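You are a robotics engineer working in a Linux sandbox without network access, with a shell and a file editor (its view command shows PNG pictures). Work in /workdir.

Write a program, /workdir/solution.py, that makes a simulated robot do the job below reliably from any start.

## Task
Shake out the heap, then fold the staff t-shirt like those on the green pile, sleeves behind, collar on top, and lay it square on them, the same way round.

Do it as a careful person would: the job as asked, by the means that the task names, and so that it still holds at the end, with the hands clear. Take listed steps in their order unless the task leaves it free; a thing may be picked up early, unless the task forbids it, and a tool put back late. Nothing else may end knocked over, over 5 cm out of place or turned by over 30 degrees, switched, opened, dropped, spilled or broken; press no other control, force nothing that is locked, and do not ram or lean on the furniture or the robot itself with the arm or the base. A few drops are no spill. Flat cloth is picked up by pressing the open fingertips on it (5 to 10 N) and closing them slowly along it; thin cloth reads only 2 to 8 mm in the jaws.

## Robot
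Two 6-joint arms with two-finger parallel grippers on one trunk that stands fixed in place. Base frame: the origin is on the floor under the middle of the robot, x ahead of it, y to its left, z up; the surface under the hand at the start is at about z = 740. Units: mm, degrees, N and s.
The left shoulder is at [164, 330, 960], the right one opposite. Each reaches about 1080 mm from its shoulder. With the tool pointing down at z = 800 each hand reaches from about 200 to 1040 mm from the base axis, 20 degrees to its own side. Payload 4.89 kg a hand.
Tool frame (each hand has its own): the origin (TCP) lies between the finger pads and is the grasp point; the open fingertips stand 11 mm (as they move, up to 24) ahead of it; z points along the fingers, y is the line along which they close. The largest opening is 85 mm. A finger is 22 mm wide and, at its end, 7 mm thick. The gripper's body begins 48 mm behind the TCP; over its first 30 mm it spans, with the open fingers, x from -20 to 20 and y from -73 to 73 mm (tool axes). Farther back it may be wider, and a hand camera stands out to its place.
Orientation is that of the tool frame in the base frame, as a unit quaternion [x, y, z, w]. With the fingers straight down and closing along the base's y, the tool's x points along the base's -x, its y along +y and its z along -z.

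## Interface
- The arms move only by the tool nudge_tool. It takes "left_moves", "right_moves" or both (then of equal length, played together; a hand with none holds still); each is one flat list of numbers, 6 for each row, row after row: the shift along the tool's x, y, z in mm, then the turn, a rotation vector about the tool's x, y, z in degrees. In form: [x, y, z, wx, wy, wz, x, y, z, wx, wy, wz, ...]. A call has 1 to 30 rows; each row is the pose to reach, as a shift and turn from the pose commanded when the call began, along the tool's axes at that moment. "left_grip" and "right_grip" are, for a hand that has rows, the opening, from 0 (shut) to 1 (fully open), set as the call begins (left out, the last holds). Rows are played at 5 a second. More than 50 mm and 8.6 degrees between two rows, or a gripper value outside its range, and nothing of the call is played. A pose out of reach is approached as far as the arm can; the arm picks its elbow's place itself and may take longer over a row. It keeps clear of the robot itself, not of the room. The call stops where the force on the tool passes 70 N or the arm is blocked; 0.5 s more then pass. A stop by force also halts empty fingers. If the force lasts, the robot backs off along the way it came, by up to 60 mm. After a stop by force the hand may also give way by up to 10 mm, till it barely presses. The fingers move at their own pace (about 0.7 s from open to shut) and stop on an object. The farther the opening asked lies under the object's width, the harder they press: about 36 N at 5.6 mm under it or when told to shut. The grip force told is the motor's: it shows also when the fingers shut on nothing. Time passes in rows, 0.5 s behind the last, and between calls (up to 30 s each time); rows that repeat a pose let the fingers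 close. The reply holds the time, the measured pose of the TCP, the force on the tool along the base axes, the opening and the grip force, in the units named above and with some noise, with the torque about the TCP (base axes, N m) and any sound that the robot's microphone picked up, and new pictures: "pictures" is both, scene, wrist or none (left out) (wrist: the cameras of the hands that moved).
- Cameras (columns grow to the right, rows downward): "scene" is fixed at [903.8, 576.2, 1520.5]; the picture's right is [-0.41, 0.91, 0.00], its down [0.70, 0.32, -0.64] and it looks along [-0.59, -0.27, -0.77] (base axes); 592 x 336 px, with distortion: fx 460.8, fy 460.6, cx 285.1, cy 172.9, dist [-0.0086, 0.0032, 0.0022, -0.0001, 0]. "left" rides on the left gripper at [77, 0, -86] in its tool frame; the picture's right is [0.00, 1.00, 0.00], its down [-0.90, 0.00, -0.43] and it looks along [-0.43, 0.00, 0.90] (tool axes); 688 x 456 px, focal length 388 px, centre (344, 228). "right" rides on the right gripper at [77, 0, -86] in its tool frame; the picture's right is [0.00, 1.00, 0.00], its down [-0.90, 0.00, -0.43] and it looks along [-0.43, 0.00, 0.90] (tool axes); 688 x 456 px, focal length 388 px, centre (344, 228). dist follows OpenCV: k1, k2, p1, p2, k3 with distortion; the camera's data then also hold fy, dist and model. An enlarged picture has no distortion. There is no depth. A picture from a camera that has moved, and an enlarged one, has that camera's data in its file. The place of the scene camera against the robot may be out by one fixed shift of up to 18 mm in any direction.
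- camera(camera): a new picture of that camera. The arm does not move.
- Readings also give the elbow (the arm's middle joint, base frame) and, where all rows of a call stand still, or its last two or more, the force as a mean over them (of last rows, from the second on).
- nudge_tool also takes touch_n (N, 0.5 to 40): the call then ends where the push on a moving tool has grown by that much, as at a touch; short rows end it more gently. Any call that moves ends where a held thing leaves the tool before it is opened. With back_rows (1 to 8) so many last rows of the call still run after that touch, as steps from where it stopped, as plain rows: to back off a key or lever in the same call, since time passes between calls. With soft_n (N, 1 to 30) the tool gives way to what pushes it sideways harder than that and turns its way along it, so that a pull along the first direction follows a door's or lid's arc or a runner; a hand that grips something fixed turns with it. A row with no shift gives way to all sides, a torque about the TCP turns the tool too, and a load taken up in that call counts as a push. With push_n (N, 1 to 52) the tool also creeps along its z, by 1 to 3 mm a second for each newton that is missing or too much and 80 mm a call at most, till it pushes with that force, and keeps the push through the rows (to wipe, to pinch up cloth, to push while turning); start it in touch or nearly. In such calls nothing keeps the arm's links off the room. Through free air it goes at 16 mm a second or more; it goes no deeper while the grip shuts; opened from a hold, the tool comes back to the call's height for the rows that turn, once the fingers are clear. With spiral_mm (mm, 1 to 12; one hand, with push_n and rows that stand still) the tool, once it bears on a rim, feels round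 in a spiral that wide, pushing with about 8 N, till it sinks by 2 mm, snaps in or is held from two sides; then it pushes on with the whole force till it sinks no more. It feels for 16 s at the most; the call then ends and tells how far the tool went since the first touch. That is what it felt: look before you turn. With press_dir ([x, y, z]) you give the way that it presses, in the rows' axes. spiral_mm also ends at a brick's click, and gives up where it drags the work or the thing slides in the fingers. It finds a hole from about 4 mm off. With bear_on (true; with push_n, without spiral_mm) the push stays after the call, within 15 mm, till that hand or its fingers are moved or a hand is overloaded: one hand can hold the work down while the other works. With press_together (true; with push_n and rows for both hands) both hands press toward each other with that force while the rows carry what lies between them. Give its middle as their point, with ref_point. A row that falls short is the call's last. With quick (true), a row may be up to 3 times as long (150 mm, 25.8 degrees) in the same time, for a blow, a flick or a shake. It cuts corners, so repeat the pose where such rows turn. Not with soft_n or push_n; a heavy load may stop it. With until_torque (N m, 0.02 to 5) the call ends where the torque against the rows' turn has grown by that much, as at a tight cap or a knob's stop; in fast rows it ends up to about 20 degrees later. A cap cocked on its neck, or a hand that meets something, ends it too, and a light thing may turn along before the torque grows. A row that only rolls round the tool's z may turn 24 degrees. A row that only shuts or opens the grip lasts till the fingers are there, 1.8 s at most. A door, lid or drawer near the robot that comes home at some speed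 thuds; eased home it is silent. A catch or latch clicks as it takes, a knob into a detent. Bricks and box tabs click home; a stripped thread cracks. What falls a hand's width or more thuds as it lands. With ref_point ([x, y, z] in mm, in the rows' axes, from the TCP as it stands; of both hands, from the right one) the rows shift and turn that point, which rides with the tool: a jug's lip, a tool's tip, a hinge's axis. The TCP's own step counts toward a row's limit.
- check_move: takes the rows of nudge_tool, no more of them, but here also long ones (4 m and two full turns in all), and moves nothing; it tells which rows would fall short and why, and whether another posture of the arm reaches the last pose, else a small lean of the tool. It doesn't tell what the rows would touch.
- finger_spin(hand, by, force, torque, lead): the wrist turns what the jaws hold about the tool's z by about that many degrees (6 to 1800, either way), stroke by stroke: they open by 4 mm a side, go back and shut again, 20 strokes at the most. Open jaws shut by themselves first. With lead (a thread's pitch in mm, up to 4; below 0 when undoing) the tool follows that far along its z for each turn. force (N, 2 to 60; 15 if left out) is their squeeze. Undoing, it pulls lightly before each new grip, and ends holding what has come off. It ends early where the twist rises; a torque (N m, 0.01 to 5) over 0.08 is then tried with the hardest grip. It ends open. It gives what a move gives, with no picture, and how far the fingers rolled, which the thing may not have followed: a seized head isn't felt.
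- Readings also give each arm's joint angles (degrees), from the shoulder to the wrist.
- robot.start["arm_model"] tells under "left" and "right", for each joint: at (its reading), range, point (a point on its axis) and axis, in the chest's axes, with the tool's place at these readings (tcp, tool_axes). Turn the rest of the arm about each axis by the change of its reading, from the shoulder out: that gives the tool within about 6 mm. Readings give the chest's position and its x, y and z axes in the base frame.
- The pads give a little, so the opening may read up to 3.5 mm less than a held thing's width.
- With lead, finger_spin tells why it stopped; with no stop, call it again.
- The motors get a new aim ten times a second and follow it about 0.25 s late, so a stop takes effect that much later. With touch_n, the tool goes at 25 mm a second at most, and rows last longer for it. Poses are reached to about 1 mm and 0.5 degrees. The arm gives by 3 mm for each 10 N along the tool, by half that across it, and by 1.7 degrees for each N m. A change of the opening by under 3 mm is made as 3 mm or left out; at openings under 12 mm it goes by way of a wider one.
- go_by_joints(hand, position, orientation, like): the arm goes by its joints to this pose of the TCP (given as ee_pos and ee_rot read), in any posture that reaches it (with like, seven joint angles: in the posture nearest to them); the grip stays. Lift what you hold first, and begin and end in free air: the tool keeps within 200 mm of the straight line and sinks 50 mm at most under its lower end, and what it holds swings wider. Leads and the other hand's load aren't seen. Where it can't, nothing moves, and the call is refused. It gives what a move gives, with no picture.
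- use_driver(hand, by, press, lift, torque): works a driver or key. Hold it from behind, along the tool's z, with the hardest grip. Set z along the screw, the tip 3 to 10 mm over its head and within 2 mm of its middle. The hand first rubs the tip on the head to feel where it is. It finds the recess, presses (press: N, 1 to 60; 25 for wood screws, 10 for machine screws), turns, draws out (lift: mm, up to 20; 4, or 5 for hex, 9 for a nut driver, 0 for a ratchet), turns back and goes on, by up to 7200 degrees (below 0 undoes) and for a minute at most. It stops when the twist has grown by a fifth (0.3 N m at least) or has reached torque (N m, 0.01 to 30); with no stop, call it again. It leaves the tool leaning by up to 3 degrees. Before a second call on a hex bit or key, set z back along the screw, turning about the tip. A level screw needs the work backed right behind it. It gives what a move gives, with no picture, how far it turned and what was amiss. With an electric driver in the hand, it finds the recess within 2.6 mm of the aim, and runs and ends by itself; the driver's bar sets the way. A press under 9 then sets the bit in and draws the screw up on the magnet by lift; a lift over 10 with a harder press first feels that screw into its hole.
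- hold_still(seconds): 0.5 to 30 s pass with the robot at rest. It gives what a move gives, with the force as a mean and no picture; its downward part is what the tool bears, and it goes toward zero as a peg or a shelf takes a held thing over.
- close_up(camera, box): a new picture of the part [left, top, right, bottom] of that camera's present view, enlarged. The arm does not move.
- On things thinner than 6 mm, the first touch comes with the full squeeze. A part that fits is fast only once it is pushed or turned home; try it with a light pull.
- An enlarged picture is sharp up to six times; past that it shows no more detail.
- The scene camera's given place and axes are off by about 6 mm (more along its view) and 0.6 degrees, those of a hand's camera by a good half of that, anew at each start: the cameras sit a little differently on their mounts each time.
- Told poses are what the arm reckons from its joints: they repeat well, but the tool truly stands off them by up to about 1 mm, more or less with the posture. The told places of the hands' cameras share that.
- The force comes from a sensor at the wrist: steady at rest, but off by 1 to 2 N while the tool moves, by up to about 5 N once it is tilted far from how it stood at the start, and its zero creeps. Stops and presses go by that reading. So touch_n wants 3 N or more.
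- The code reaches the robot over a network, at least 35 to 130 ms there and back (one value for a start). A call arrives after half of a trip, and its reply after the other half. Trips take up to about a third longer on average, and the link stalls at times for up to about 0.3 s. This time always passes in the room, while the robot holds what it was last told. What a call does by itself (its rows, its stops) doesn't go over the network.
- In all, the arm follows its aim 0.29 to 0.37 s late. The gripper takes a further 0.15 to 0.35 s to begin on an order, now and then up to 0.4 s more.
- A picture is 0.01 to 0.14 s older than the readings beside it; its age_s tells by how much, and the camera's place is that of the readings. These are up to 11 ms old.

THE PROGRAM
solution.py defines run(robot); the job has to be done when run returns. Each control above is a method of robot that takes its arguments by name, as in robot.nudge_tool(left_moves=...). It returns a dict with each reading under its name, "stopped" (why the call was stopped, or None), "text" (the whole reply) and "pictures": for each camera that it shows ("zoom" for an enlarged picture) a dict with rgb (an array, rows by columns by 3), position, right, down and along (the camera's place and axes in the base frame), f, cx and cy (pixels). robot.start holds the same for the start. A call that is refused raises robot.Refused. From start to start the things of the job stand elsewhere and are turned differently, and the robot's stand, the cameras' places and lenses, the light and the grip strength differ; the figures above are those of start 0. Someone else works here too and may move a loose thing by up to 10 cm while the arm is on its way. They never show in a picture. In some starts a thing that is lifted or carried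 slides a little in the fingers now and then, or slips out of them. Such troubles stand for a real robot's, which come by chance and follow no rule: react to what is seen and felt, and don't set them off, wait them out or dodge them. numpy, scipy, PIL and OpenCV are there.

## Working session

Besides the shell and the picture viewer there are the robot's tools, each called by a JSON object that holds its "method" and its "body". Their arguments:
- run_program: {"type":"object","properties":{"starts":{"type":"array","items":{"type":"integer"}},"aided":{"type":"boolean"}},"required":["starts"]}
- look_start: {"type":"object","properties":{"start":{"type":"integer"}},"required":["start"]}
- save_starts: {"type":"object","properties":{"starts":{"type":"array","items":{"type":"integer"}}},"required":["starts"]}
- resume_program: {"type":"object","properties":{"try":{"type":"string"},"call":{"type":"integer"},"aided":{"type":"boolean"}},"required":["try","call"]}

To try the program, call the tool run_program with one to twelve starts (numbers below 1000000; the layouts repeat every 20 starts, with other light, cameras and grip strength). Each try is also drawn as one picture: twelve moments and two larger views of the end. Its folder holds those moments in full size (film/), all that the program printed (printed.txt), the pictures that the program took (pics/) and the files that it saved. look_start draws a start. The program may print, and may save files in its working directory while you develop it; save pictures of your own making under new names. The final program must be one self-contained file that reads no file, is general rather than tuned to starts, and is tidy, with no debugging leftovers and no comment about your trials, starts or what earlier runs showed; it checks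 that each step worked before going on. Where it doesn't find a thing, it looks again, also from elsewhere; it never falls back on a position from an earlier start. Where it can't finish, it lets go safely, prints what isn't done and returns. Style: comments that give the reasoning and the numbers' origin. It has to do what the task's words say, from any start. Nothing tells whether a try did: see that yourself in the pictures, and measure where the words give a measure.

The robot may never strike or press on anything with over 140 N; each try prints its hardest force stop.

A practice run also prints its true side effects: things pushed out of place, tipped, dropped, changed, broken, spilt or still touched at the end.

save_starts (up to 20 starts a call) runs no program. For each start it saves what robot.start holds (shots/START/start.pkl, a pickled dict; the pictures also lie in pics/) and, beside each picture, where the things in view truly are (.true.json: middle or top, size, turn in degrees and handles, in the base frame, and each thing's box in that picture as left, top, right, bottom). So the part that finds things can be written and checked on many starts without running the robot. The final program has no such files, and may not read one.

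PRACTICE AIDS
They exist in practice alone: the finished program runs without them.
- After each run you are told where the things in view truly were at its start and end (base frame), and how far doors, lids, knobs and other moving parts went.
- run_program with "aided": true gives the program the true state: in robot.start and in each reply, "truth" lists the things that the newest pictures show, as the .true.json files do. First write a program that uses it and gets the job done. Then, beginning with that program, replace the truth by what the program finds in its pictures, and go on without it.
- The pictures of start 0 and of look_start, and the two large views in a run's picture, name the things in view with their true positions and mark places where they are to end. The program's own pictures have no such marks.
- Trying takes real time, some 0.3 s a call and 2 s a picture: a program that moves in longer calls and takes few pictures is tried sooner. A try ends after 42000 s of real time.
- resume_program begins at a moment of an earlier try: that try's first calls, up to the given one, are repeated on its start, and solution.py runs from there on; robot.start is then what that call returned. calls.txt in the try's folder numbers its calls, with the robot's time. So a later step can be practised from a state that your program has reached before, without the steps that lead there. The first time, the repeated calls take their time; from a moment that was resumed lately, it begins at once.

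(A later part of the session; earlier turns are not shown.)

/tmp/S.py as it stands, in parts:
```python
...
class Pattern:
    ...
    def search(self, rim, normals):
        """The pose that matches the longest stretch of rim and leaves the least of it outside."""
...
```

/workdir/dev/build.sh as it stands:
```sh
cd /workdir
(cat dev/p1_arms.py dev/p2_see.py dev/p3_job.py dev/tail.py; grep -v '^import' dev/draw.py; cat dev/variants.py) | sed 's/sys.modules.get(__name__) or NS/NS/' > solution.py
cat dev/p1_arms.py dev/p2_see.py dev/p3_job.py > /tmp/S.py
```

View /tmp/m.png

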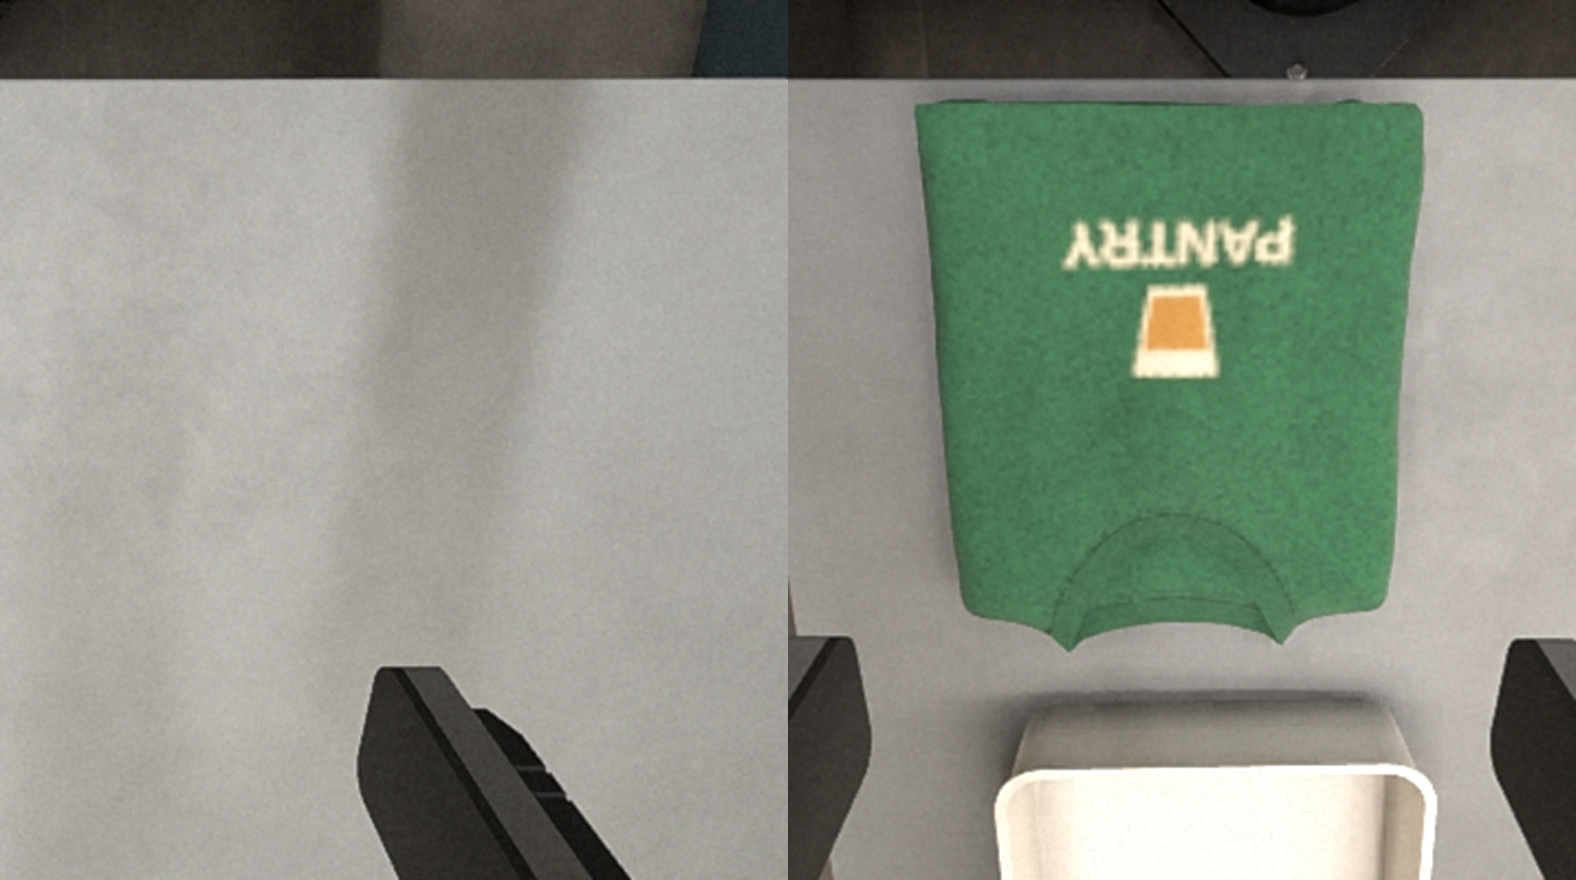

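```bash
cd /workdir && python - <<'E'
import cv2,glob,numpy as np
a=cv2.imread('runs/021_start119/pics/124_left.png'); b=cv2.imread('runs/021_start119/pics/119_left.png');c=cv2.imread('runs/021_start119/pics/120_right.png')
cv2.imwrite('/tmp/m.png',np.hstack([cv2.resize(a[0:340,0:230],None,fx=2.6,fy=2.6,interpolation=cv2.INTER_CUBIC),np.vstack([cv2.resize(x,(667,442)) for x in (b,c)])]))
E
```

```text
(no output)
```

View /tmp/m.png

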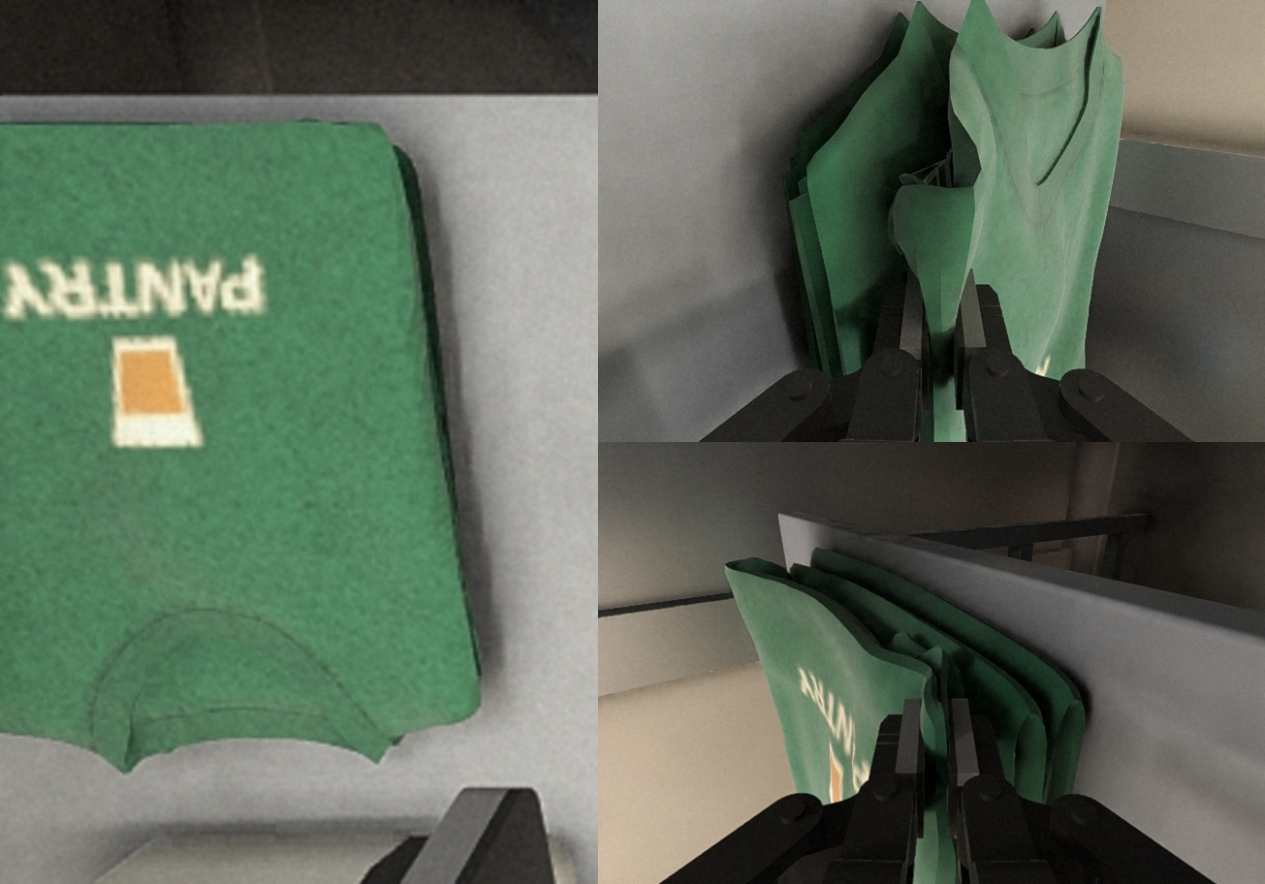

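```bash
cd /workdir && sh dev/build.sh && for f in p1_arms p2_see p3_job; do cp dev/$f.py dev/${f}_b2.py; done; python dev/world.py 4 13 6 | cut -c1-300; tail -3 solution.py
```

```text
== 13 t=154 cpu=8 ['shake_out', 'lay_by_side', 'lay_by_hem', 'fold_hem_under', 'lay_on_pile', 'flaws: []']
== 6 t=189 cpu=8 ['shake_out', 'shake_out', 'lay_by_side', 'lay_by_hem', 'fold_hem_under', 'lay_on_pile', 'flaws: []']
    return im
LIMIT=300
VARIANTS=[dict(),dict(side=20.),dict(side=-15.)]
```

{"method": "run_program", "body": {"starts": [202,204,205,206,207,209,211,212,213,214,216,218], "aided": true}}

```text
start 202: the program ran to its end; ended at 303 s after 173 calls; force stops 0; side effects: staff tee is still touched; picture: runs/022_start202/film.png
truly, at the start (base frame, mm): green staff t-shirt middle [607.0, 362.0, 784.0], its own corners (two of the hem, then the upper outer ends) [[513.0, 354.0, 744.0], [618.0, 381.0, 742.0], [527.0, 237.0, 752.0], [538.0, 422.0, 741.0]], the middle of its top edge [716.0, 331.0, 745.0], 12% lying open; folded green t-shirt middle [589.0, -164.0, 769.0], turned -89.0 degrees; folded green t-shirt middle [596.0, -171.0, 749.0], turned -91.0 degrees
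truly, at the end (base frame, mm): green staff t-shirt middle [498.0, 48.0, 1157.0], its own corners (two of the hem, then the upper outer ends) [[451.0, 106.0, 1021.0], [580.0, 85.0, 788.0], [446.0, -19.0, 885.0], [539.0, 91.0, 1581.0]], the middle of its top edge [575.0, 41.0, 1214.0], 7% lying open
{'touch': 45.0, 'top': 477.0, 'dip': (322.0, 279.0), 'via': (215.0, 207.0), 'end': 31.0, 'low': 15.0, 'taut2': 3.0, 'lean': 56.0, 'rows': (92.0, 25.0), 'free': 20, 'side': 20.0, 'waist': 46.0}
look: edge 373 pile [ 589. -165.] -179.1 top 778 tub [447.  64.]; shirt [1191.  262.] way 184.4 matched 304 spill 0 spread 0.14 up False down False known False
Setback: the cloth slipped out
look: edge 373 pile [ 589. -165.] -179.1 top 778 tub [447.  64.]; shirt [1023.  572.] way 209.8 matched 296 spill 0 spread 0.15 up False down False known False
done: shake_out
look: edge 373 pile [ 589. -165.] -179.1 top 778 tub [447.  64.]; shirt [713. 894.] way 303.0 matched 912 spill 0 spread 0.61 up False down False known True
FAULT 8 in lay_by_side/pinch {'rreach': 8}
done: lay_by_side
look: edge 373 pile [ 589. -166.] -179.2 top 778 tub [447.  65.]; shirt [574. 745.] way 277.6 matched 1040 spill 0 spread 0.93 up False down True known True
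Setback: a pinch came up empty
look: edge 373 pile [ 589. -165.] -179.3 top 778 tub [447.  64.]; shirt [507. 643.] way 282.3 matched 784 spill 0 spread 0.75 up False down False known True
done: lay_by_side
look: edge 373 pile [ 589. -165.] -179.2 top 778 tub [447.  64.]; shirt [642. 801.] way 271.4 matched 1360 spill 0 spread 0.98 up False down True known True
done: lay_by_hem
look: edge 373 pile [ 589. -165.] -179.2 top 778 tub [445.  65.]; shirt [264. 434.] way -0.4 matched 520 spill 0 spread 0.93 up True down False known True
waist: widths [np.float64(212.0), np.float64(234.0)]
done: fold_hem_under
look: edge 373 pile [ 589. -165.] -179.2 top 778 tub [447.  64.]; shirt [422. 319.] way 5.9 matched 152 spill 288 spread 0.48 up True down False known False
packet: fold 339, skew -6.1, waviness 4.1, covers 1.00, collar 48
done: shake_out
look: edge 373 pile [ 589. -166.] -179.2 top 778 tub [447.  65.]; shirt [505. 385.] way 30.5 matched 1352 spill 0 spread 0.69 up False down False known True
Setback: a pinch came up empty
look: edge 373 pile [ 589. -165.] -179.1 top 778 tub [447.  64.]; shirt [505. 385.] way 30.5 matched 1352 spill 0 spread 0.69 up False down False known True
time up
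turns {'left': array([0.32198682, 0.16567289, 0.03383288]), 'right': array([-0.33261174, -0.15274869, -0.0398387 ])}

start 204: the program ran to its end; ended at 179 s after 107 calls; force stops 0; side effects: none; picture: runs/022_start204/film.png
truly, at the start (base frame, mm): green staff t-shirt middle [557.0, 363.0, 784.0], its own corners (two of the hem, then the upper outer ends) [[463.0, 354.0, 744.0], [567.0, 381.0, 742.0], [476.0, 237.0, 752.0], [488.0, 422.0, 741.0]], the middle of its top edge [666.0, 331.0, 745.0], 12% lying open; folded green t-shirt middle [542.0, -115.0, 769.0], turned -87.0 degrees; folded green t-shirt middle [547.0, -120.0, 749.0], turned -89.0 degrees
truly, at the end (base frame, mm): green staff t-shirt middle [530.0, -118.0, 790.0], its own corners (two of the hem, then the upper outer ends) [[688.0, -46.0, 781.0], [691.0, -171.0, 781.0], [563.0, -82.0, 780.0], [579.0, -157.0, 791.0]], the middle of its top edge [696.0, -101.0, 787.0], 29% lying open
{'touch': 45.0, 'top': 477.0, 'dip': (322.0, 279.0), 'via': (215.0, 207.0), 'end': 31.0, 'low': 15.0, 'taut2': 3.0, 'lean': 56.0, 'rows': (92.0, 25.0), 'free': 20, 'side': 0.0, 'waist': 46.0}
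look: edge 322 pile [ 544. -116.] -177.0 top 777 tub [446.  14.]; shirt [ 762. -191.] way 94.9 matched 320 spill 0 spread 0.16 up False down False known False
done: shake_out
look: edge 322 pile [ 544. -116.] -177.0 top 777 tub [446.  14.]; shirt [609. 840.] way -49.7 matched 1000 spill 72 spread 0.63 up True down False known True
done: lay_by_side
look: edge 322 pile [ 543. -116.] -177.0 top 777 tub [444.  14.]; shirt [560. 763.] way 270.8 matched 1168 spill 0 spread 0.99 up False down True known True
done: lay_by_hem
look: edge 322 pile [ 544. -116.] -177.0 top 777 tub [444.  14.]; shirt [267. 237.] way 26.7 matched 360 spill 0 spread 0.85 up True down False known False
waist: widths [np.float64(230.0), np.float64(222.0)]
done: fold_hem_under
look: edge 322 pile [ 544. -117.] -177.0 top 777 tub [446.  14.]; shirt [369. 400.] way 0.1 matched 640 spill 160 spread 0.51 up True down False known False
packet: fold 353, skew -0.8, waviness 1.5, covers 1.00, collar 280
order 1 fault 2 leaning 6 end [56, 49, 30, 42] off [0, 0]
done: lay_on_pile
final: u -150..154 v -170..181 beyond 14 shift [10.  6.] turn -0.4
flaws: []
turns {'left': array([0.40627576, 0.00312998, 0.37635179]), 'right': array([-0.08067649, -0.45562475,  0.12448574])}

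start 205: the program ran to its end; ended at 302 s after 153 calls; force stops 0; side effects: staff tee is still touched; picture: runs/022_start205/film.png
truly, at the start (base frame, mm): green staff t-shirt middle [624.0, 317.0, 784.0], its own corners (two of the hem, then the upper outer ends) [[717.0, 325.0, 744.0], [613.0, 299.0, 742.0], [704.0, 443.0, 752.0], [692.0, 258.0, 741.0]], the middle of its top edge [514.0, 349.0, 745.0], 12% lying open; folded green t-shirt middle [572.0, -94.0, 769.0], turned -89.0 degrees; folded green t-shirt middle [578.0, -101.0, 749.0], turned -92.0 degrees
truly, at the end (base frame, mm): green staff t-shirt middle [341.0, 532.0, 1068.0], its own corners (two of the hem, then the upper outer ends) [[321.0, 117.0, 1247.0], [320.0, 404.0, 982.0], [324.0, 890.0, 1240.0], [374.0, 382.0, 759.0]], the middle of its top edge [383.0, 736.0, 898.0], 17% lying open
{'touch': 45.0, 'top': 477.0, 'dip': (322.0, 279.0), 'via': (215.0, 207.0), 'end': 31.0, 'low': 15.0, 'taut2': 3.0, 'lean': 56.0, 'rows': (92.0, 25.0), 'free': 20, 'side': 20.0, 'waist': 46.0}
look: edge 375 pile [574. -95.] -179.4 top 779 tub [423. -59.]; shirt [ 40. 324.] way 14.4 matched 312 spill 0 spread 0.23 up False down False known False
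done: shake_out
look: edge 375 pile [575. -96.] -179.3 top 779 tub [425. -59.]; shirt [1055.  800.] way 236.6 matched 944 spill 0 spread 0.68 up False down False known True
done: lay_by_side
look: edge 375 pile [574. -95.] -179.4 top 779 tub [423. -59.]; shirt [619. 740.] way -92.3 matched 1208 spill 0 spread 1.00 up True down False known True
waist: widths [np.float64(236.0), np.float64(244.0)]
FAULT 11 in fold_hem_under/pinch {'gap': 11}
FAULT 9 in fold_hem_under/pinch {'gap': 9}
done: fold_hem_under
look: edge 375 pile [575. -95.] -179.4 top 779 tub [423. -59.]; shirt [416. 432.] way -4.1 matched 576 spill 96 spread 0.50 up True down False known False
packet: fold 349, skew 4.3, waviness 2.2, covers 1.00, collar 320
order 1 fault 0 leaning 7 end [42, 56, 20, 56] off [0, 0]
order -1 fault 0 leaning 4 end [56, 42, 56, 42] off [15, -15]
done: lay_on_pile
final: u -150..162 v -160..190 beyond 22 shift [24. 10.] turn -1.1
flaws: ["it lies 26 mm off the pile's middle"]
done: shake_out
look: edge 375 pile [575. -95.] -179.4 top 779 tub [425. -59.]; shirt [536. 407.] way 28.6 matched 640 spill 0 spread 0.58 up False down False known True
done: shake_out
look: edge 375 pile [575. -95.] -179.3 top 779 tub [423. -59.]; shirt [596. 387.] way 27.6 matched 872 spill 200 spread 0.61 up False down False known True
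time up
turns {'left': array([-0.16039229,  0.04337952,  0.14540127]), 'right': array([0.15628564, 0.03065116, 0.08998811])}

start 206: the program ran to its end; ended at 300 s after 146 calls; force stops 0; side effects: staff tee is still touched; picture: runs/022_start206/film.png
truly, at the start (base frame, mm): green staff t-shirt middle [707.0, 362.0, 784.0], its own corners (two of the hem, then the upper outer ends) [[613.0, 354.0, 744.0], [718.0, 381.0, 742.0], [627.0, 237.0, 752.0], [638.0, 422.0, 741.0]], the middle of its top edge [816.0, 331.0, 745.0], 12% lying open; folded green t-shirt middle [685.0, -125.0, 769.0], turned -90.0 degrees; folded green t-shirt middle [691.0, -133.0, 749.0], turned -93.0 degrees
truly, at the end (base frame, mm): green staff t-shirt middle [429.0, 500.0, 1109.0], its own corners (two of the hem, then the upper outer ends) [[424.0, 60.0, 1239.0], [393.0, 331.0, 1159.0], [437.0, 873.0, 1243.0], [416.0, 362.0, 796.0]], the middle of its top edge [446.0, 711.0, 928.0], 15% lying open
{'touch': 45.0, 'top': 477.0, 'dip': (322.0, 279.0), 'via': (215.0, 207.0), 'end': 31.0, 'low': 15.0, 'taut2': 3.0, 'lean': 56.0, 'rows': (92.0, 25.0), 'free': 20, 'side': -15.0, 'waist': 46.0}
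look: edge 470 pile [ 687. -125.] -180.3 top 778 tub [454.  53.]; shirt [ 905. -193.] way 94.4 matched 312 spill 0 spread 0.16 up False down False known False
Setback: the cloth slipped out
look: edge 470 pile [ 687. -125.] -180.3 top 778 tub [454.  54.]; shirt [ 964. -126.] way 138.1 matched 288 spill 0 spread 0.28 up False down False known False
done: shake_out
look: edge 470 pile [ 687. -125.] -180.3 top 778 tub [452.  53.]; shirt [1120.  369.] way 166.9 matched 1072 spill 0 spread 0.85 up False down True known True
Setback: a pinch came up empty
look: edge 470 pile [ 687. -126.] -180.3 top 778 tub [452.  54.]; shirt [1122.  369.] way 166.9 matched 1096 spill 0 spread 0.84 up False down False known True
FAULT 14 in lay_by_side/pinch {'gap': 14}
done: lay_by_side
look: edge 470 pile [ 687. -125.] -180.3 top 778 tub [452.  95.]; shirt [207. 277.] way 1.7 matched 1016 spill 232 spread 1.00 up False down True known True
done: shake_out
look: edge 470 pile [ 687. -126.] -180.2 top 778 tub [454.  54.]; shirt [1126.  726.] way 231.2 matched 656 spill 40 spread 0.63 up False down False known False
done: shake_out
look: edge 470 pile [ 687. -125.] -180.3 top 778 tub [452.  53.]; shirt [596. 306.] way 32.1 matched 1136 spill 0 spread 0.65 up False down False known True
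time up
turns {'left': array([0.49788488, 0.21127069, 0.03781413]), 'right': array([ 0.19079617, -0.10289955, -0.03412621])}

start 207: the program ran to its end; ended at 302 s after 156 calls; force stops 0; side effects: none; picture: runs/022_start207/film.png
truly, at the start (base frame, mm): green staff t-shirt middle [524.0, 217.0, 784.0], its own corners (two of the hem, then the upper outer ends) [[617.0, 225.0, 744.0], [513.0, 199.0, 742.0], [604.0, 343.0, 752.0], [592.0, 158.0, 741.0]], the middle of its top edge [414.0, 249.0, 745.0], 12% lying open; folded green t-shirt middle [491.0, -224.0, 769.0], turned -88.0 degrees
truly, at the end (base frame, mm): green staff t-shirt middle [547.0, 342.0, 741.0], its own corners (two of the hem, then the upper outer ends) [[362.0, 152.0, 741.0], [801.0, 38.0, 748.0], [883.0, 511.0, 754.0], [255.0, 489.0, 651.0]], the middle of its top edge [530.0, 632.0, 742.0], 81% lying open
{'touch': 45.0, 'top': 477.0, 'dip': (322.0, 279.0), 'via': (215.0, 207.0), 'end': 31.0, 'low': 15.0, 'taut2': 3.0, 'lean': 56.0, 'rows': (92.0, 25.0), 'free': 20, 'side': 0.0, 'waist': 46.0}
look: edge 275 pile [ 490. -224.] -179.0 top 778 tub [441.   8.]; shirt [-63. 228.] way 14.0 matched 328 spill 0 spread 0.23 up False down False known False
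done: shake_out
look: edge 275 pile [ 490. -224.] -179.0 top 778 tub [441.   9.]; shirt [457. 721.] way -38.5 matched 1216 spill 0 spread 0.70 up True down False known True
done: lay_by_side
look: edge 275 pile [ 490. -224.] -179.0 top 778 tub [441.   8.]; shirt [485. 664.] way 270.3 matched 952 spill 56 spread 0.99 up False down True known True
done: lay_by_hem
look: edge 275 pile [ 490. -224.] -178.9 top 778 tub [441.   8.]; shirt [136. 211.] way 10.0 matched 736 spill 72 spread 0.98 up True down False known True
waist: widths [np.float64(256.0), np.float64(212.0)]
Setback: a pinch came up empty
look: edge 275 pile [ 490. -224.] -179.0 top 778 tub [441.   8.]; shirt [135. 212.] way 10.1 matched 872 spill 0 spread 0.98 up True down False known True
waist: widths [np.float64(258.0), np.float64(216.0)]
done: fold_hem_under
look: edge 275 pile [ 490. -224.] -178.9 top 778 tub [441.   8.]; shirt [324. 208.] way 13.1 matched 520 spill 104 spread 0.49 up True down False known False
packet: fold 348, skew -13.2, waviness 1.2, covers 0.99, collar 224
done: shake_out
look: edge 275 pile [ 490. -224.] -179.0 top 778 tub [441.   8.]; shirt [500. 731.] way 314.8 matched 1160 spill 0 spread 0.68 up False down False known True
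done: lay_by_side
look: edge 275 pile [ 490. -224.] -179.1 top 778 tub [441.   9.]; shirt [520. 648.] way -88.4 matched 1112 spill 0 spread 0.89 up True down False known True
waist: widths [np.float64(236.0), np.float64(228.0)]
Setback: a pinch came up empty
time up
turns {'left': array([ 0.09532225, -0.25410009,  0.23757167]), 'right': array([ 0.09579894, -0.18118395,  0.13384752])}

start 209: the program ran to its end; ended at 303 s after 154 calls; force stops 0; side effects: staff tee is still touched; picture: runs/022_start209/film.png
truly, at the start (base frame, mm): green staff t-shirt middle [574.0, 267.0, 784.0], its own corners (two of the hem, then the upper outer ends) [[667.0, 275.0, 744.0], [563.0, 249.0, 742.0], [654.0, 393.0, 752.0], [642.0, 208.0, 741.0]], the middle of its top edge [464.0, 299.0, 745.0], 12% lying open; folded green t-shirt middle [523.0, -141.0, 769.0], turned -89.0 degrees; folded green t-shirt middle [530.0, -149.0, 749.0], turned -92.0 degrees
truly, at the end (base frame, mm): green staff t-shirt middle [229.0, 314.0, 1134.0], its own corners (two of the hem, then the upper outer ends) [[265.0, 117.0, 1416.0], [118.0, 126.0, 1061.0], [172.0, 358.0, 752.0], [282.0, 516.0, 1420.0]], the middle of its top edge [198.0, 554.0, 1066.0], 18% lying open
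{'touch': 45.0, 'top': 477.0, 'dip': (322.0, 279.0), 'via': (215.0, 207.0), 'end': 31.0, 'low': 15.0, 'taut2': 3.0, 'lean': 56.0, 'rows': (92.0, 25.0), 'free': 20, 'side': -15.0, 'waist': 46.0}
look: edge 328 pile [ 525. -144.] -179.8 top 779 tub [416. -11.]; shirt [545. 577.] way 224.6 matched 312 spill 0 spread 0.18 up False down False known False
done: shake_out
look: edge 328 pile [ 525. -144.] -179.9 top 779 tub [418. -11.]; shirt [537. 730.] way 315.0 matched 592 spill 0 spread 0.60 up False down False known False
done: shake_out
look: edge 328 pile [ 526. -144.] -179.8 top 779 tub [418. -12.]; shirt [943. 117.] way 117.8 matched 520 spill 40 spread 0.66 up False down False known False
Setback: a pinch came up empty
look: edge 328 pile [ 525. -144.] -179.8 top 779 tub [418. -11.]; shirt [940. 116.] way 117.5 matched 512 spill 40 spread 0.66 up False down False known False
Setback: the cloth slipped out
look: edge 328 pile [ 525. -144.] -180.0 top 779 tub [418. -11.]; shirt [865. 298.] way 150.6 matched 352 spill 0 spread 0.12 up False down False known False
Setback: the cloth slipped out
look: edge 328 pile [ 525. -144.] -179.9 top 779 tub [418. -11.]; shirt [389. 122.] way 85.8 matched 256 spill 0 spread 0.21 up False down False known False
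done: shake_out
look: edge 328 pile [ 525. -144.] -179.8 top 779 tub [418. -11.]; shirt [572. 784.] way -42.9 matched 1016 spill 72 spread 0.64 up True down False known True
done: lay_by_side
look: edge 328 pile [ 525. -144.] -180.0 top 779 tub [416.  -9.]; shirt [525. 641.] way 272.9 matched 816 spill 16 spread 0.82 up False down False known True
time up
turns {'left': array([-0.2198034 , -0.18867927, -0.13668067]), 'right': array([-0.2971992 , -0.11068664, -0.08361362])}

start 211: the program ran to its end; ended at 304 s after 162 calls; force stops 0; side effects: staff tee is still touched; picture: runs/022_start211/film.png
truly, at the start (base frame, mm): green staff t-shirt middle [557.0, 312.0, 784.0], its own corners (two of the hem, then the upper outer ends) [[463.0, 304.0, 744.0], [568.0, 331.0, 742.0], [476.0, 187.0, 752.0], [488.0, 372.0, 741.0]], the middle of its top edge [666.0, 281.0, 745.0], 12% lying open; folded green t-shirt middle [530.0, -134.0, 769.0], turned -85.0 degrees; folded green t-shirt middle [535.0, -137.0, 749.0], turned -88.0 degrees
truly, at the end (base frame, mm): green staff t-shirt middle [806.0, 486.0, 764.0], its own corners (two of the hem, then the upper outer ends) [[833.0, 889.0, 762.0], [766.0, 537.0, 761.0], [779.0, 186.0, 747.0], [728.0, 384.0, 765.0]], the middle of its top edge [771.0, 237.0, 758.0], 21% lying open; laundry tub middle [869.0, -87.0, 790.0], turned -92.0 degrees; folded green t-shirt middle [530.0, -134.0, 769.0], turned -85.0 degrees; folded green t-shirt middle [535.0, -137.0, 749.0], turned -88.0 degrees
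{'touch': 45.0, 'top': 477.0, 'dip': (322.0, 279.0), 'via': (215.0, 207.0), 'end': 31.0, 'low': 15.0, 'taut2': 3.0, 'lean': 56.0, 'rows': (92.0, 25.0), 'free': 20, 'side': 20.0, 'waist': 46.0}
look: edge 326 pile [ 531. -135.] -175.8 top 779 tub [420.  53.]; shirt [334. 474.] way 274.1 matched 304 spill 0 spread 0.24 up False down False known False
done: shake_out
look: edge 326 pile [ 531. -135.] -175.8 top 779 tub [420.  53.]; shirt [601. 841.] way -51.3 matched 1008 spill 56 spread 0.63 up True down False known True
FAULT 7 in lay_by_side/pinch {'rreach': 7}
done: lay_by_side
look: edge 326 pile [ 531. -135.] -175.7 top 779 tub [420.  52.]; shirt [530. 760.] way 276.8 matched 1104 spill 0 spread 0.93 up False down True known True
done: lay_by_hem
look: edge 326 pile [ 531. -135.] -175.7 top 779 tub [420.  52.]; shirt [223. 427.] way -0.9 matched 912 spill 48 spread 0.99 up True down False known True
waist: widths [np.float64(226.0), np.float64(244.0)]
Setback: a pinch came up empty
look: edge 326 pile [ 531. -136.] -175.8 top 779 tub [420.  53.]; shirt [227. 425.] way -1.0 matched 1168 spill 0 spread 1.00 up True down False known True
waist: widths [np.float64(228.0), np.float64(244.0)]
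done: fold_hem_under
look: edge 326 pile [ 531. -136.] -175.8 top 779 tub [420.  53.]; shirt [374. 403.] way -5.3 matched 504 spill 96 spread 0.50 up True down False known False
packet: fold 350, skew 7.2, waviness 1.1, covers 1.00, collar 272
done: shake_out
look: edge 326 pile [ 531. -135.] -175.8 top 779 tub [420.  53.]; shirt [1042.  337.] way 124.3 matched 992 spill 0 spread 0.60 up False down False known True
done: shake_out
look: edge 326 pile [ 531. -135.] -175.7 top 779 tub [420.  52.]; shirt [1047.  877.] way 231.8 matched 544 spill 32 spread 0.54 up False down False known False
time up
turns {'left': array([-0.13575761, -0.01582643, -0.24641242]), 'right': array([ 0.04867798, -0.70649207, -0.33124412])}

start 212: the program ran to its end; ended at 215 s after 131 calls; force stops 0; side effects: none; picture: runs/022_start212/film.png
truly, at the start (base frame, mm): green staff t-shirt middle [607.0, 362.0, 784.0], its own corners (two of the hem, then the upper outer ends) [[513.0, 354.0, 744.0], [618.0, 381.0, 742.0], [527.0, 237.0, 752.0], [538.0, 422.0, 741.0]], the middle of its top edge [716.0, 331.0, 745.0], 12% lying open; folded green t-shirt middle [585.0, -107.0, 769.0], turned -88.0 degrees; folded green t-shirt middle [591.0, -114.0, 749.0], turned -91.0 degrees
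truly, at the end (base frame, mm): green staff t-shirt middle [559.0, -111.0, 791.0], its own corners (two of the hem, then the upper outer ends) [[717.0, -68.0, 784.0], [712.0, -198.0, 781.0], [595.0, -84.0, 780.0], [605.0, -113.0, 789.0]], the middle of its top edge [728.0, -101.0, 787.0], 29% lying open
{'touch': 45.0, 'top': 477.0, 'dip': (322.0, 279.0), 'via': (215.0, 207.0), 'end': 31.0, 'low': 15.0, 'taut2': 3.0, 'lean': 56.0, 'rows': (92.0, 25.0), 'free': 20, 'side': -15.0, 'waist': 46.0}
FAULT 6 in survey/feel_pile {'rpile9': 6}
look: edge 377 pile [ 585. -110.] -178.9 top 778 tub [427. -48.]; shirt [ 802. -199.] way 94.0 matched 304 spill 0 spread 0.16 up False down False known False
done: shake_out
look: edge 377 pile [ 584. -109.] -178.9 top 778 tub [427. -48.]; shirt [652. 775.] way -50.0 matched 984 spill 88 spread 0.61 up True down False known True
Setback: a pinch came up empty
look: edge 377 pile [ 585. -109.] -178.9 top 778 tub [427. -48.]; shirt [652. 776.] way -50.2 matched 1016 spill 80 spread 0.61 up True down False known True
Setback: a pinch came up empty
look: edge 377 pile [ 585. -109.] -178.8 top 778 tub [427. -48.]; shirt [653. 776.] way -50.4 matched 1000 spill 72 spread 0.62 up True down False known True
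done: lay_by_side
look: edge 377 pile [ 585. -109.] -179.5 top 778 tub [427. -47.]; shirt [560. 671.] way 276.0 matched 1024 spill 0 spread 0.98 up False down True known True
done: lay_by_hem
look: edge 377 pile [ 585. -110.] -178.9 top 778 tub [427. -48.]; shirt [272. 363.] way 5.6 matched 400 spill 0 spread 0.96 up True down False known False
waist: widths [np.float64(222.0), np.float64(234.0)]
done: fold_hem_under
look: edge 377 pile [ 584. -110.] -178.9 top 778 tub [427. -48.]; shirt [423. 402.] way -0.6 matched 528 spill 128 spread 0.49 up True down False known False
packet: fold 346, skew 0.4, waviness 0.8, covers 1.00, collar 304
order 1 fault 2 leaning 8 end [56, 42, 20, 42] off [0, 0]
order -1 fault 0 leaning 2 end [56, 56, 56, 42] off [15, -15]
done: lay_on_pile
final: u -152..150 v -159..179 beyond 12 shift [ 4. 11.] turn -0.1
flaws: []
turns {'left': array([ 0.11391223, -0.50140412, -0.05817414]), 'right': array([-0.37343339,  0.14040733,  0.07364654])}

start 213: the program ran to its end; ended at 304 s after 144 calls; force stops 0; side effects: staff tee is still touched; picture: runs/022_start213/film.png
truly, at the start (base frame, mm): green staff t-shirt middle [707.0, 363.0, 784.0], its own corners (two of the hem, then the upper outer ends) [[613.0, 354.0, 744.0], [717.0, 381.0, 742.0], [626.0, 237.0, 752.0], [638.0, 422.0, 741.0]], the middle of its top edge [816.0, 331.0, 745.0], 12% lying open; folded green t-shirt middle [675.0, -89.0, 769.0], turned -89.0 degrees; folded green t-shirt middle [682.0, -96.0, 749.0], turned -91.0 degrees
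truly, at the end (base frame, mm): green staff t-shirt middle [756.0, 623.0, 757.0], its own corners (two of the hem, then the upper outer ends) [[922.0, 951.0, 742.0], [852.0, 724.0, 741.0], [621.0, 346.0, 751.0], [668.0, 589.0, 741.0]], the middle of its top edge [734.0, 375.0, 756.0], 30% lying open
{'touch': 45.0, 'top': 477.0, 'dip': (322.0, 279.0), 'via': (215.0, 207.0), 'end': 31.0, 'low': 15.0, 'taut2': 3.0, 'lean': 56.0, 'rows': (92.0, 25.0), 'free': 20, 'side': 0.0, 'waist': 46.0}
look: edge 474 pile [676. -89.] -179.4 top 778 tub [418. -60.]; shirt [1293.  249.] way 183.5 matched 320 spill 0 spread 0.15 up False down False known False
done: shake_out
look: edge 474 pile [676. -89.] -179.4 top 778 tub [418. -24.]; shirt [674. 299.] way 41.2 matched 496 spill 0 spread 0.47 up False down False known False
done: shake_out
look: edge 474 pile [676. -89.] -179.4 top 778 tub [418. -59.]; shirt [682. 791.] way 312.4 matched 952 spill 80 spread 0.56 up False down False known True
done: lay_by_side
look: edge 474 pile [676. -89.] -179.5 top 778 tub [418. -59.]; shirt [604. 650.] way 277.1 matched 816 spill 72 spread 0.92 up False down True known True
done: lay_by_side
look: edge 474 pile [676. -89.] -179.4 top 778 tub [418. -59.]; shirt [616. 670.] way 270.5 matched 872 spill 24 spread 0.94 up False down True known True
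done: shake_out
look: edge 474 pile [676. -89.] -179.4 top 778 tub [418. -59.]; shirt [648. 750.] way 310.2 matched 1184 spill 0 spread 0.66 up False down False known True
Setback: a pinch came up empty
look: edge 474 pile [675. -89.] -179.4 top 778 tub [418. -59.]; shirt [155. 651.] way 352.1 matched 488 spill 0 spread 0.49 up False down False known False
time up
turns {'left': array([ 0.16474024, -0.07924039,  0.04481763]), 'right': array([-0.04022357,  0.09218366,  0.0591145 ])}

start 214: the program ran to its end; ended at 302 s after 177 calls; force stops 0; side effects: none; picture: runs/022_start214/film.png
truly, at the start (base frame, mm): green staff t-shirt middle [607.0, 363.0, 784.0], its own corners (two of the hem, then the upper outer ends) [[513.0, 354.0, 744.0], [617.0, 381.0, 742.0], [526.0, 237.0, 752.0], [538.0, 422.0, 741.0]], the middle of its top edge [716.0, 331.0, 745.0], 12% lying open; folded green t-shirt middle [578.0, 34.0, 769.0], turned -89.0 degrees; folded green t-shirt middle [584.0, 27.0, 749.0], turned -92.0 degrees
truly, at the end (base frame, mm): green staff t-shirt middle [628.0, 673.0, 761.0], its own corners (two of the hem, then the upper outer ends) [[515.0, 561.0, 783.0], [517.0, 603.0, 741.0], [579.0, 440.0, 741.0], [653.0, 882.0, 797.0]], the middle of its top edge [616.0, 745.0, 757.0], 24% lying open
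'lean': 56.0, 'rows': (92.0, 25.0), 'free': 20, 'side': 20.0, 'waist': 46.0}
FAULT 25 in calibrate/look_from {'rwall2': 25}
look: edge 377 pile [580.  32.] -179.6 top 779 tub [421. -86.]; shirt [362. 500.] way 279.1 matched 336 spill 0 spread 0.34 up False down False known False
Setback: a pinch came up empty
look: edge 377 pile [580.  32.] -179.5 top 779 tub [423. -86.]; shirt [356. 482.] way 282.4 matched 344 spill 0 spread 0.33 up False down False known False
done: shake_out
look: edge 377 pile [580.  32.] -179.6 top 779 tub [421. -88.]; shirt [663. 926.] way -58.3 matched 968 spill 24 spread 0.61 up True down False known True
done: lay_by_side
look: edge 377 pile [580.  32.] -179.5 top 779 tub [421. -86.]; shirt [538. 891.] way 274.2 matched 832 spill 16 spread 0.94 up False down True known True
done: lay_by_hem
look: edge 377 pile [580.  32.] -179.6 top 779 tub [423. -86.]; shirt [207. 455.] way 22.6 matched 632 spill 0 spread 0.96 up True down False known True
waist: widths [np.float64(218.0), np.float64(244.0)]
done: fold_hem_under
look: edge 377 pile [580.  32.] -179.6 top 779 tub [423. -86.]; shirt [396. 527.] way -3.8 matched 584 spill 88 spread 0.50 up True down False known False
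packet: fold 351, skew 4.3, waviness 0.7, covers 1.00, collar 320
Setback: the packet is out of reach
look: edge 377 pile [580.  32.] -179.6 top 779 tub [421. -86.]; shirt [396. 527.] way -3.9 matched 584 spill 88 spread 0.50 up True down False known False
packet: fold 351, skew 4.3, waviness 0.8, covers 1.00, collar 328
Setback: the packet is out of reach
look: edge 377 pile [580.  32.] -179.6 top 779 tub [423. -88.]; shirt [396. 527.] way -4.0 matched 584 spill 88 spread 0.50 up True down False known False
packet: fold 351, skew 4.3, waviness 0.7, covers 1.00, collar 328
Setback: the packet is out of reach
look: edge 377 pile [580.  32.] -179.6 top 779 tub [421. -88.]; shirt [396. 527.] way -3.9 matched 584 spill 80 spread 0.50 up True down False known True
Setback: a pinch came up empty
look: edge 377 pile [580.  32.] -179.5 top 779 tub [423. -86.]; shirt [ 174. 1078.] way 331.3 matched 480 spill 48 spread 0.31 up False down False known False
done: shake_out
look: edge 377 pile [580.  32.] -179.5 top 779 tub [423. -88.]; shirt [482. 492.] way 23.7 matched 1264 spill 0 spread 0.66 up False down False known True
Setback: a pinch came up empty
time up
turns {'left': array([ 0.01727518, -0.03939962, -0.02644766]), 'right': array([-0.57140468,  0.1649749 ,  0.02714481])}

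start 216: the program ran to its end; ended at 302 s after 159 calls; force stops 0; side effects: staff tee is still touched; picture: runs/022_start216/film.png
truly, at the start (base frame, mm): green staff t-shirt middle [607.0, 362.0, 784.0], its own corners (two of the hem, then the upper outer ends) [[513.0, 354.0, 744.0], [618.0, 381.0, 742.0], [527.0, 237.0, 752.0], [538.0, 422.0, 741.0]], the middle of its top edge [716.0, 331.0, 745.0], 12% lying open; folded green t-shirt middle [591.0, -111.0, 769.0], turned -90.0 degrees; folded green t-shirt middle [597.0, -119.0, 749.0], turned -93.0 degrees
truly, at the end (base frame, mm): green staff t-shirt middle [485.0, 87.0, 1207.0], its own corners (two of the hem, then the upper outer ends) [[444.0, 115.0, 823.0], [470.0, 76.0, 1007.0], [549.0, 101.0, 1520.0], [480.0, 27.0, 989.0]], the middle of its top edge [553.0, 24.0, 1353.0], 8% lying open
{'touch': 45.0, 'top': 477.0, 'dip': (322.0, 279.0), 'via': (215.0, 207.0), 'end': 31.0, 'low': 15.0, 'taut2': 3.0, 'lean': 56.0, 'rows': (92.0, 25.0), 'free': 20, 'side': 0.0, 'waist': 46.0}
look: edge 374 pile [ 592. -111.] -180.3 top 779 tub [442.   1.]; shirt [ 801. -196.] way 94.1 matched 312 spill 0 spread 0.16 up False down False known False
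done: shake_out
look: edge 374 pile [ 592. -111.] -180.4 top 779 tub [442.   1.]; shirt [591. 833.] way -44.6 matched 1168 spill 0 spread 0.69 up True down False known True
done: lay_by_side
look: edge 374 pile [ 592. -111.] -180.4 top 779 tub [442.   3.]; shirt [605. 782.] way 271.6 matched 1712 spill 0 spread 0.99 up False down True known True
Setback: a pinch came up empty
look: edge 374 pile [ 592. -110.] -180.3 top 779 tub [442.   3.]; shirt [605. 780.] way 271.8 matched 1728 spill 0 spread 0.99 up False down True known True
Setback: a pinch came up empty
look: edge 374 pile [ 592. -111.] -180.3 top 779 tub [442.   2.]; shirt [608. 777.] way 271.5 matched 1808 spill 0 spread 0.99 up False down True known True
Setback: a pinch came up empty
look: edge 374 pile [ 592. -111.] -180.3 top 779 tub [442.   3.]; shirt [609. 776.] way 271.4 matched 1824 spill 0 spread 0.99 up False down True known True
done: shake_out
look: edge 374 pile [ 592. -111.] -180.2 top 779 tub [442.   1.]; shirt [577. 391.] way 38.0 matched 1160 spill 0 spread 0.64 up False down False known True
Setback: a pinch came up empty
look: edge 374 pile [ 592. -110.] -180.3 top 779 tub [442.   3.]; shirt [552. 629.] way 348.2 matched 536 spill 16 spread 0.31 up False down False known False
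Setback: a pinch came up empty
look: edge 374 pile [ 592. -111.] -180.3 top 779 tub [442.   1.]; shirt [724. 370.] way 153.0 matched 528 spill 0 spread 0.39 up False down False known False
time up
turns {'left': array([-0.10715384,  0.43357715,  0.12736652]), 'right': array([0.19623223, 0.11749783, 0.04007033])}

start 218: the program ran to its end; ended at 301 s after 174 calls; force stops 0; side effects: staff tee is still touched; picture: runs/022_start218/film.png
truly, at the start (base frame, mm): green staff t-shirt middle [674.0, 317.0, 784.0], its own corners (two of the hem, then the upper outer ends) [[767.0, 325.0, 744.0], [663.0, 299.0, 742.0], [754.0, 443.0, 752.0], [742.0, 258.0, 741.0]], the middle of its top edge [564.0, 349.0, 745.0], 12% lying open; folded green t-shirt middle [632.0, -124.0, 769.0], turned -85.0 degrees; folded green t-shirt middle [637.0, -127.0, 749.0], turned -88.0 degrees
truly, at the end (base frame, mm): green staff t-shirt middle [684.0, 448.0, 741.0], its own corners (two of the hem, then the upper outer ends) [[505.0, 235.0, 741.0], [857.0, 147.0, 741.0], [994.0, 634.0, 763.0], [404.0, 593.0, 635.0]], the middle of its top edge [664.0, 741.0, 742.0], 78% lying open; laundry tub middle [973.0, -135.0, 790.0], turned -94.0 degrees; folded green t-shirt middle [632.0, -124.0, 769.0], turned -85.0 degrees; folded green t-shirt middle [637.0, -127.0, 749.0], turned -88.0 degrees
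{'touch': 45.0, 'top': 477.0, 'dip': (322.0, 279.0), 'via': (215.0, 207.0), 'end': 31.0, 'low': 15.0, 'taut2': 3.0, 'lean': 56.0, 'rows': (92.0, 25.0), 'free': 20, 'side': -15.0, 'waist': 46.0}
look: edge 425 pile [ 635. -125.] -175.6 top 778 tub [425.  -2.]; shirt [647. 627.] way 224.3 matched 344 spill 0 spread 0.18 up False down False known False
done: shake_out
look: edge 425 pile [ 634. -125.] -175.6 top 778 tub [425.  -2.]; shirt [675. 833.] way -53.8 matched 896 spill 40 spread 0.65 up True down False known True
done: lay_by_side
look: edge 425 pile [ 635. -125.] -175.6 top 778 tub [423.  -0.]; shirt [566. 768.] way 274.6 matched 824 spill 0 spread 0.97 up False down True known True
Setback: a pinch came up empty
look: edge 425 pile [ 634. -125.] -175.5 top 778 tub [423.  -0.]; shirt [568. 764.] way 274.7 matched 896 spill 0 spread 0.98 up False down True known True
done: lay_by_hem
look: edge 425 pile [ 634. -125.] -175.7 top 778 tub [423.   0.]; shirt [283. 287.] way 9.2 matched 752 spill 0 spread 0.96 up True down False known True
waist: widths [np.float64(250.0), np.float64(196.0)]
done: fold_hem_under
look: edge 425 pile [ 634. -125.] -175.6 top 778 tub [425.  -2.]; shirt [475. 307.] way 11.3 matched 432 spill 24 spread 0.50 up True down False known False
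packet: fold 354, skew -12.1, waviness 0.5, covers 0.99, collar 248
done: shake_out
look: edge 425 pile [ 634. -125.] -175.6 top 778 tub [425.  -2.]; shirt [549. 370.] way 27.9 matched 1184 spill 0 spread 0.67 up True down False known True
done: shake_out
look: edge 425 pile [ 634. -125.] -175.6 top 778 tub [425.  -2.]; shirt [641. 810.] way 306.8 matched 1160 spill 0 spread 0.67 up False down False known True
Setback: a pinch came up empty
look: edge 425 pile [ 634. -125.] -175.6 top 778 tub [425.  -2.]; shirt [641. 810.] way 306.7 matched 1168 spill 0 spread 0.67 up False down False known True
done: lay_by_side
look: edge 425 pile [ 634. -126.] -175.6 top 778 tub [423.  -1.]; shirt [672. 756.] way -89.3 matched 888 spill 0 spread 0.90 up True down False known True
waist: widths [np.float64(234.0), np.float64(234.0)]
time up
turns {'left': array([-0.2414286 , -0.08731622,  0.05910066]), 'right': array([ 0.54106884, -0.21978314, -0.00060078])}
```

```bash
cd /workdir; cat dev/pinches.py; python - <<'E'
import re,glob
for d in sorted(glob.glob('runs/022_*')):
    L=open(d+'/log.txt').read().split('\n'); C=open(d+'/calls.txt').read()
    calls=[(i,l) for i,l in enumerate(L) if l.startswith('[')]
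    for k,(i,l) in enumerate(calls):
        if re.match(r'\[\d+ pinch 6\]',l):
            pre,post=calls[k-1][1],calls[k+1][1]
            def f(s): return {m[0]:(eval(m[1]),int(m[2]),eval(m[3]),float(m[4])) for m in re.findall(r'([lr]):(\[.*?\]) L(\d+) F(\[.*?\]) w([\d.]+)',s)}
            a,b,c=f(pre),f(l),f(post); t0,t1=[float(re.search(r't=([\d.]+)',s).group(1)) for s in (pre,l)]
            nxt=next((x for x in L[i+1:] if 'Setback' in x or 'done:' in x),'').strip()[:22]
            for h in 'lr':
                if a[h][3]>30 and b[h][3]<30 and c[h][3]<0.9: print(d[-3:],l.split()[0],h,a[h][0],'L%d'%a[h][1],'Fz',a[h][2][2],'->z',b[h][0][2],'F',b[h][2],'w',b[h][3],c[h][3],'dt %.1f'%(t1-t0),'both' if all(a[x][3]>30 and b[x][3]<30 for x in 'lr') else 'one')
E
```

```text
import re,glob,sys
for f in sorted(glob.glob(f'/workdir/runs/{sys.argv[1]}_start*/log.txt')):
    L=[l for l in open(f) if l.startswith(('[','  done','  Setb'))]; out=[]
    P=lambda l:[(float(m[0]),float(m[1]),int(m[2])) for m in [(b,c,a) for a,b,c in re.findall(r'L(\d+) F\[[^,]*, [^,]*, ([^\]]*)\] w([\d.]+)',l)]]
    for i,l in enumerate(L):
        if l.startswith('[') and ' pinch' in l and i+1<len(L) and L[i+1].startswith('[') and ' pinch' not in L[i+1] and ' pinch' in L[i-1]:
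            on,cl=P(L[i-1]),P(l); k=i+1
            while k<len(L) and L[k].startswith('[') and not re.search(' (pinch|release|recover)',L[k]): k+=1
            end=P(L[k-1]); name=next((x.split(':')[1].strip()[:12] for x in L[i:] if not x.startswith('[')),'')
            out.append(name+' '+' '.join(f'{"lr"[h]}:F{on[h][0]:.0f}L{on[h][2]}>{cl[h][1]}>{end[h][1]}' for h in (0,1) if 30<on[h][1]<84))
    print(f.split('/')[-2]); print('\n'.join('    '+o for o in out))
202 [75 l [498, 109, 770] L0 Fz 1.2 ->z 766 F [1.4, -1.0, 8.0] w 0.8 0.8 dt 4.1 both
202 [160 l [475, 764, 771] L0 Fz 0.8 ->z 766 F [-0.4, -1.4, 8.6] w 0.0 0.0 dt 2.5 one
206 [68 r [486, 292, 769] L0 Fz 0.1 ->z 766 F [-0.2, -0.5, 7.0] w 0.0 0.0 dt 3.4 both
207 [78 r [500, 65, 769] L1 Fz 0.5 ->z 766 F [-1.4, -0.9, 8.6] w 0.0 0.0 dt 4.1 both
207 [151 l [752, 305, 769] L0 Fz -0.5 ->z 765 F [-1.5, -0.5, 8.4] w 0.0 0.0 dt 3.2 both
207 [151 r [331, 290, 771] L20 Fz 0.8 ->z 768 F [-0.4, -0.1, 8.6] w 0.0 0.0 dt 3.2 both
209 [63 l [501, 488, 771] L0 Fz 0.1 ->z 766 F [-0.7, -0.4, 6.2] w 0.0 0.0 dt 2.6 one
211 [71 l [568, 634, 768] L0 Fz -0.2 ->z 766 F [0.4, 0.9, 6.9] w 0.0 0.0 dt 4.5 both
212 [42 l [500, 427, 770] L0 Fz -0.1 ->z 766 F [-0.4, -0.1, 4.2] w 0.0 0.0 dt 3.4 both
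212 [54 l [500, 429, 770] L0 Fz 0.2 ->z 766 F [0.3, -0.5, 3.7] w 0.0 0.0 dt 3.3 both
213 [125 r [725, 229, 770] L8 Fz 0.7 ->z 767 F [-0.8, -0.9, 7.8] w 0.0 0.0 dt 2.6 oneTraceback (most recent call last):
  File "<stdin>", line 7, in <module>
IndexError: list index out of range
```

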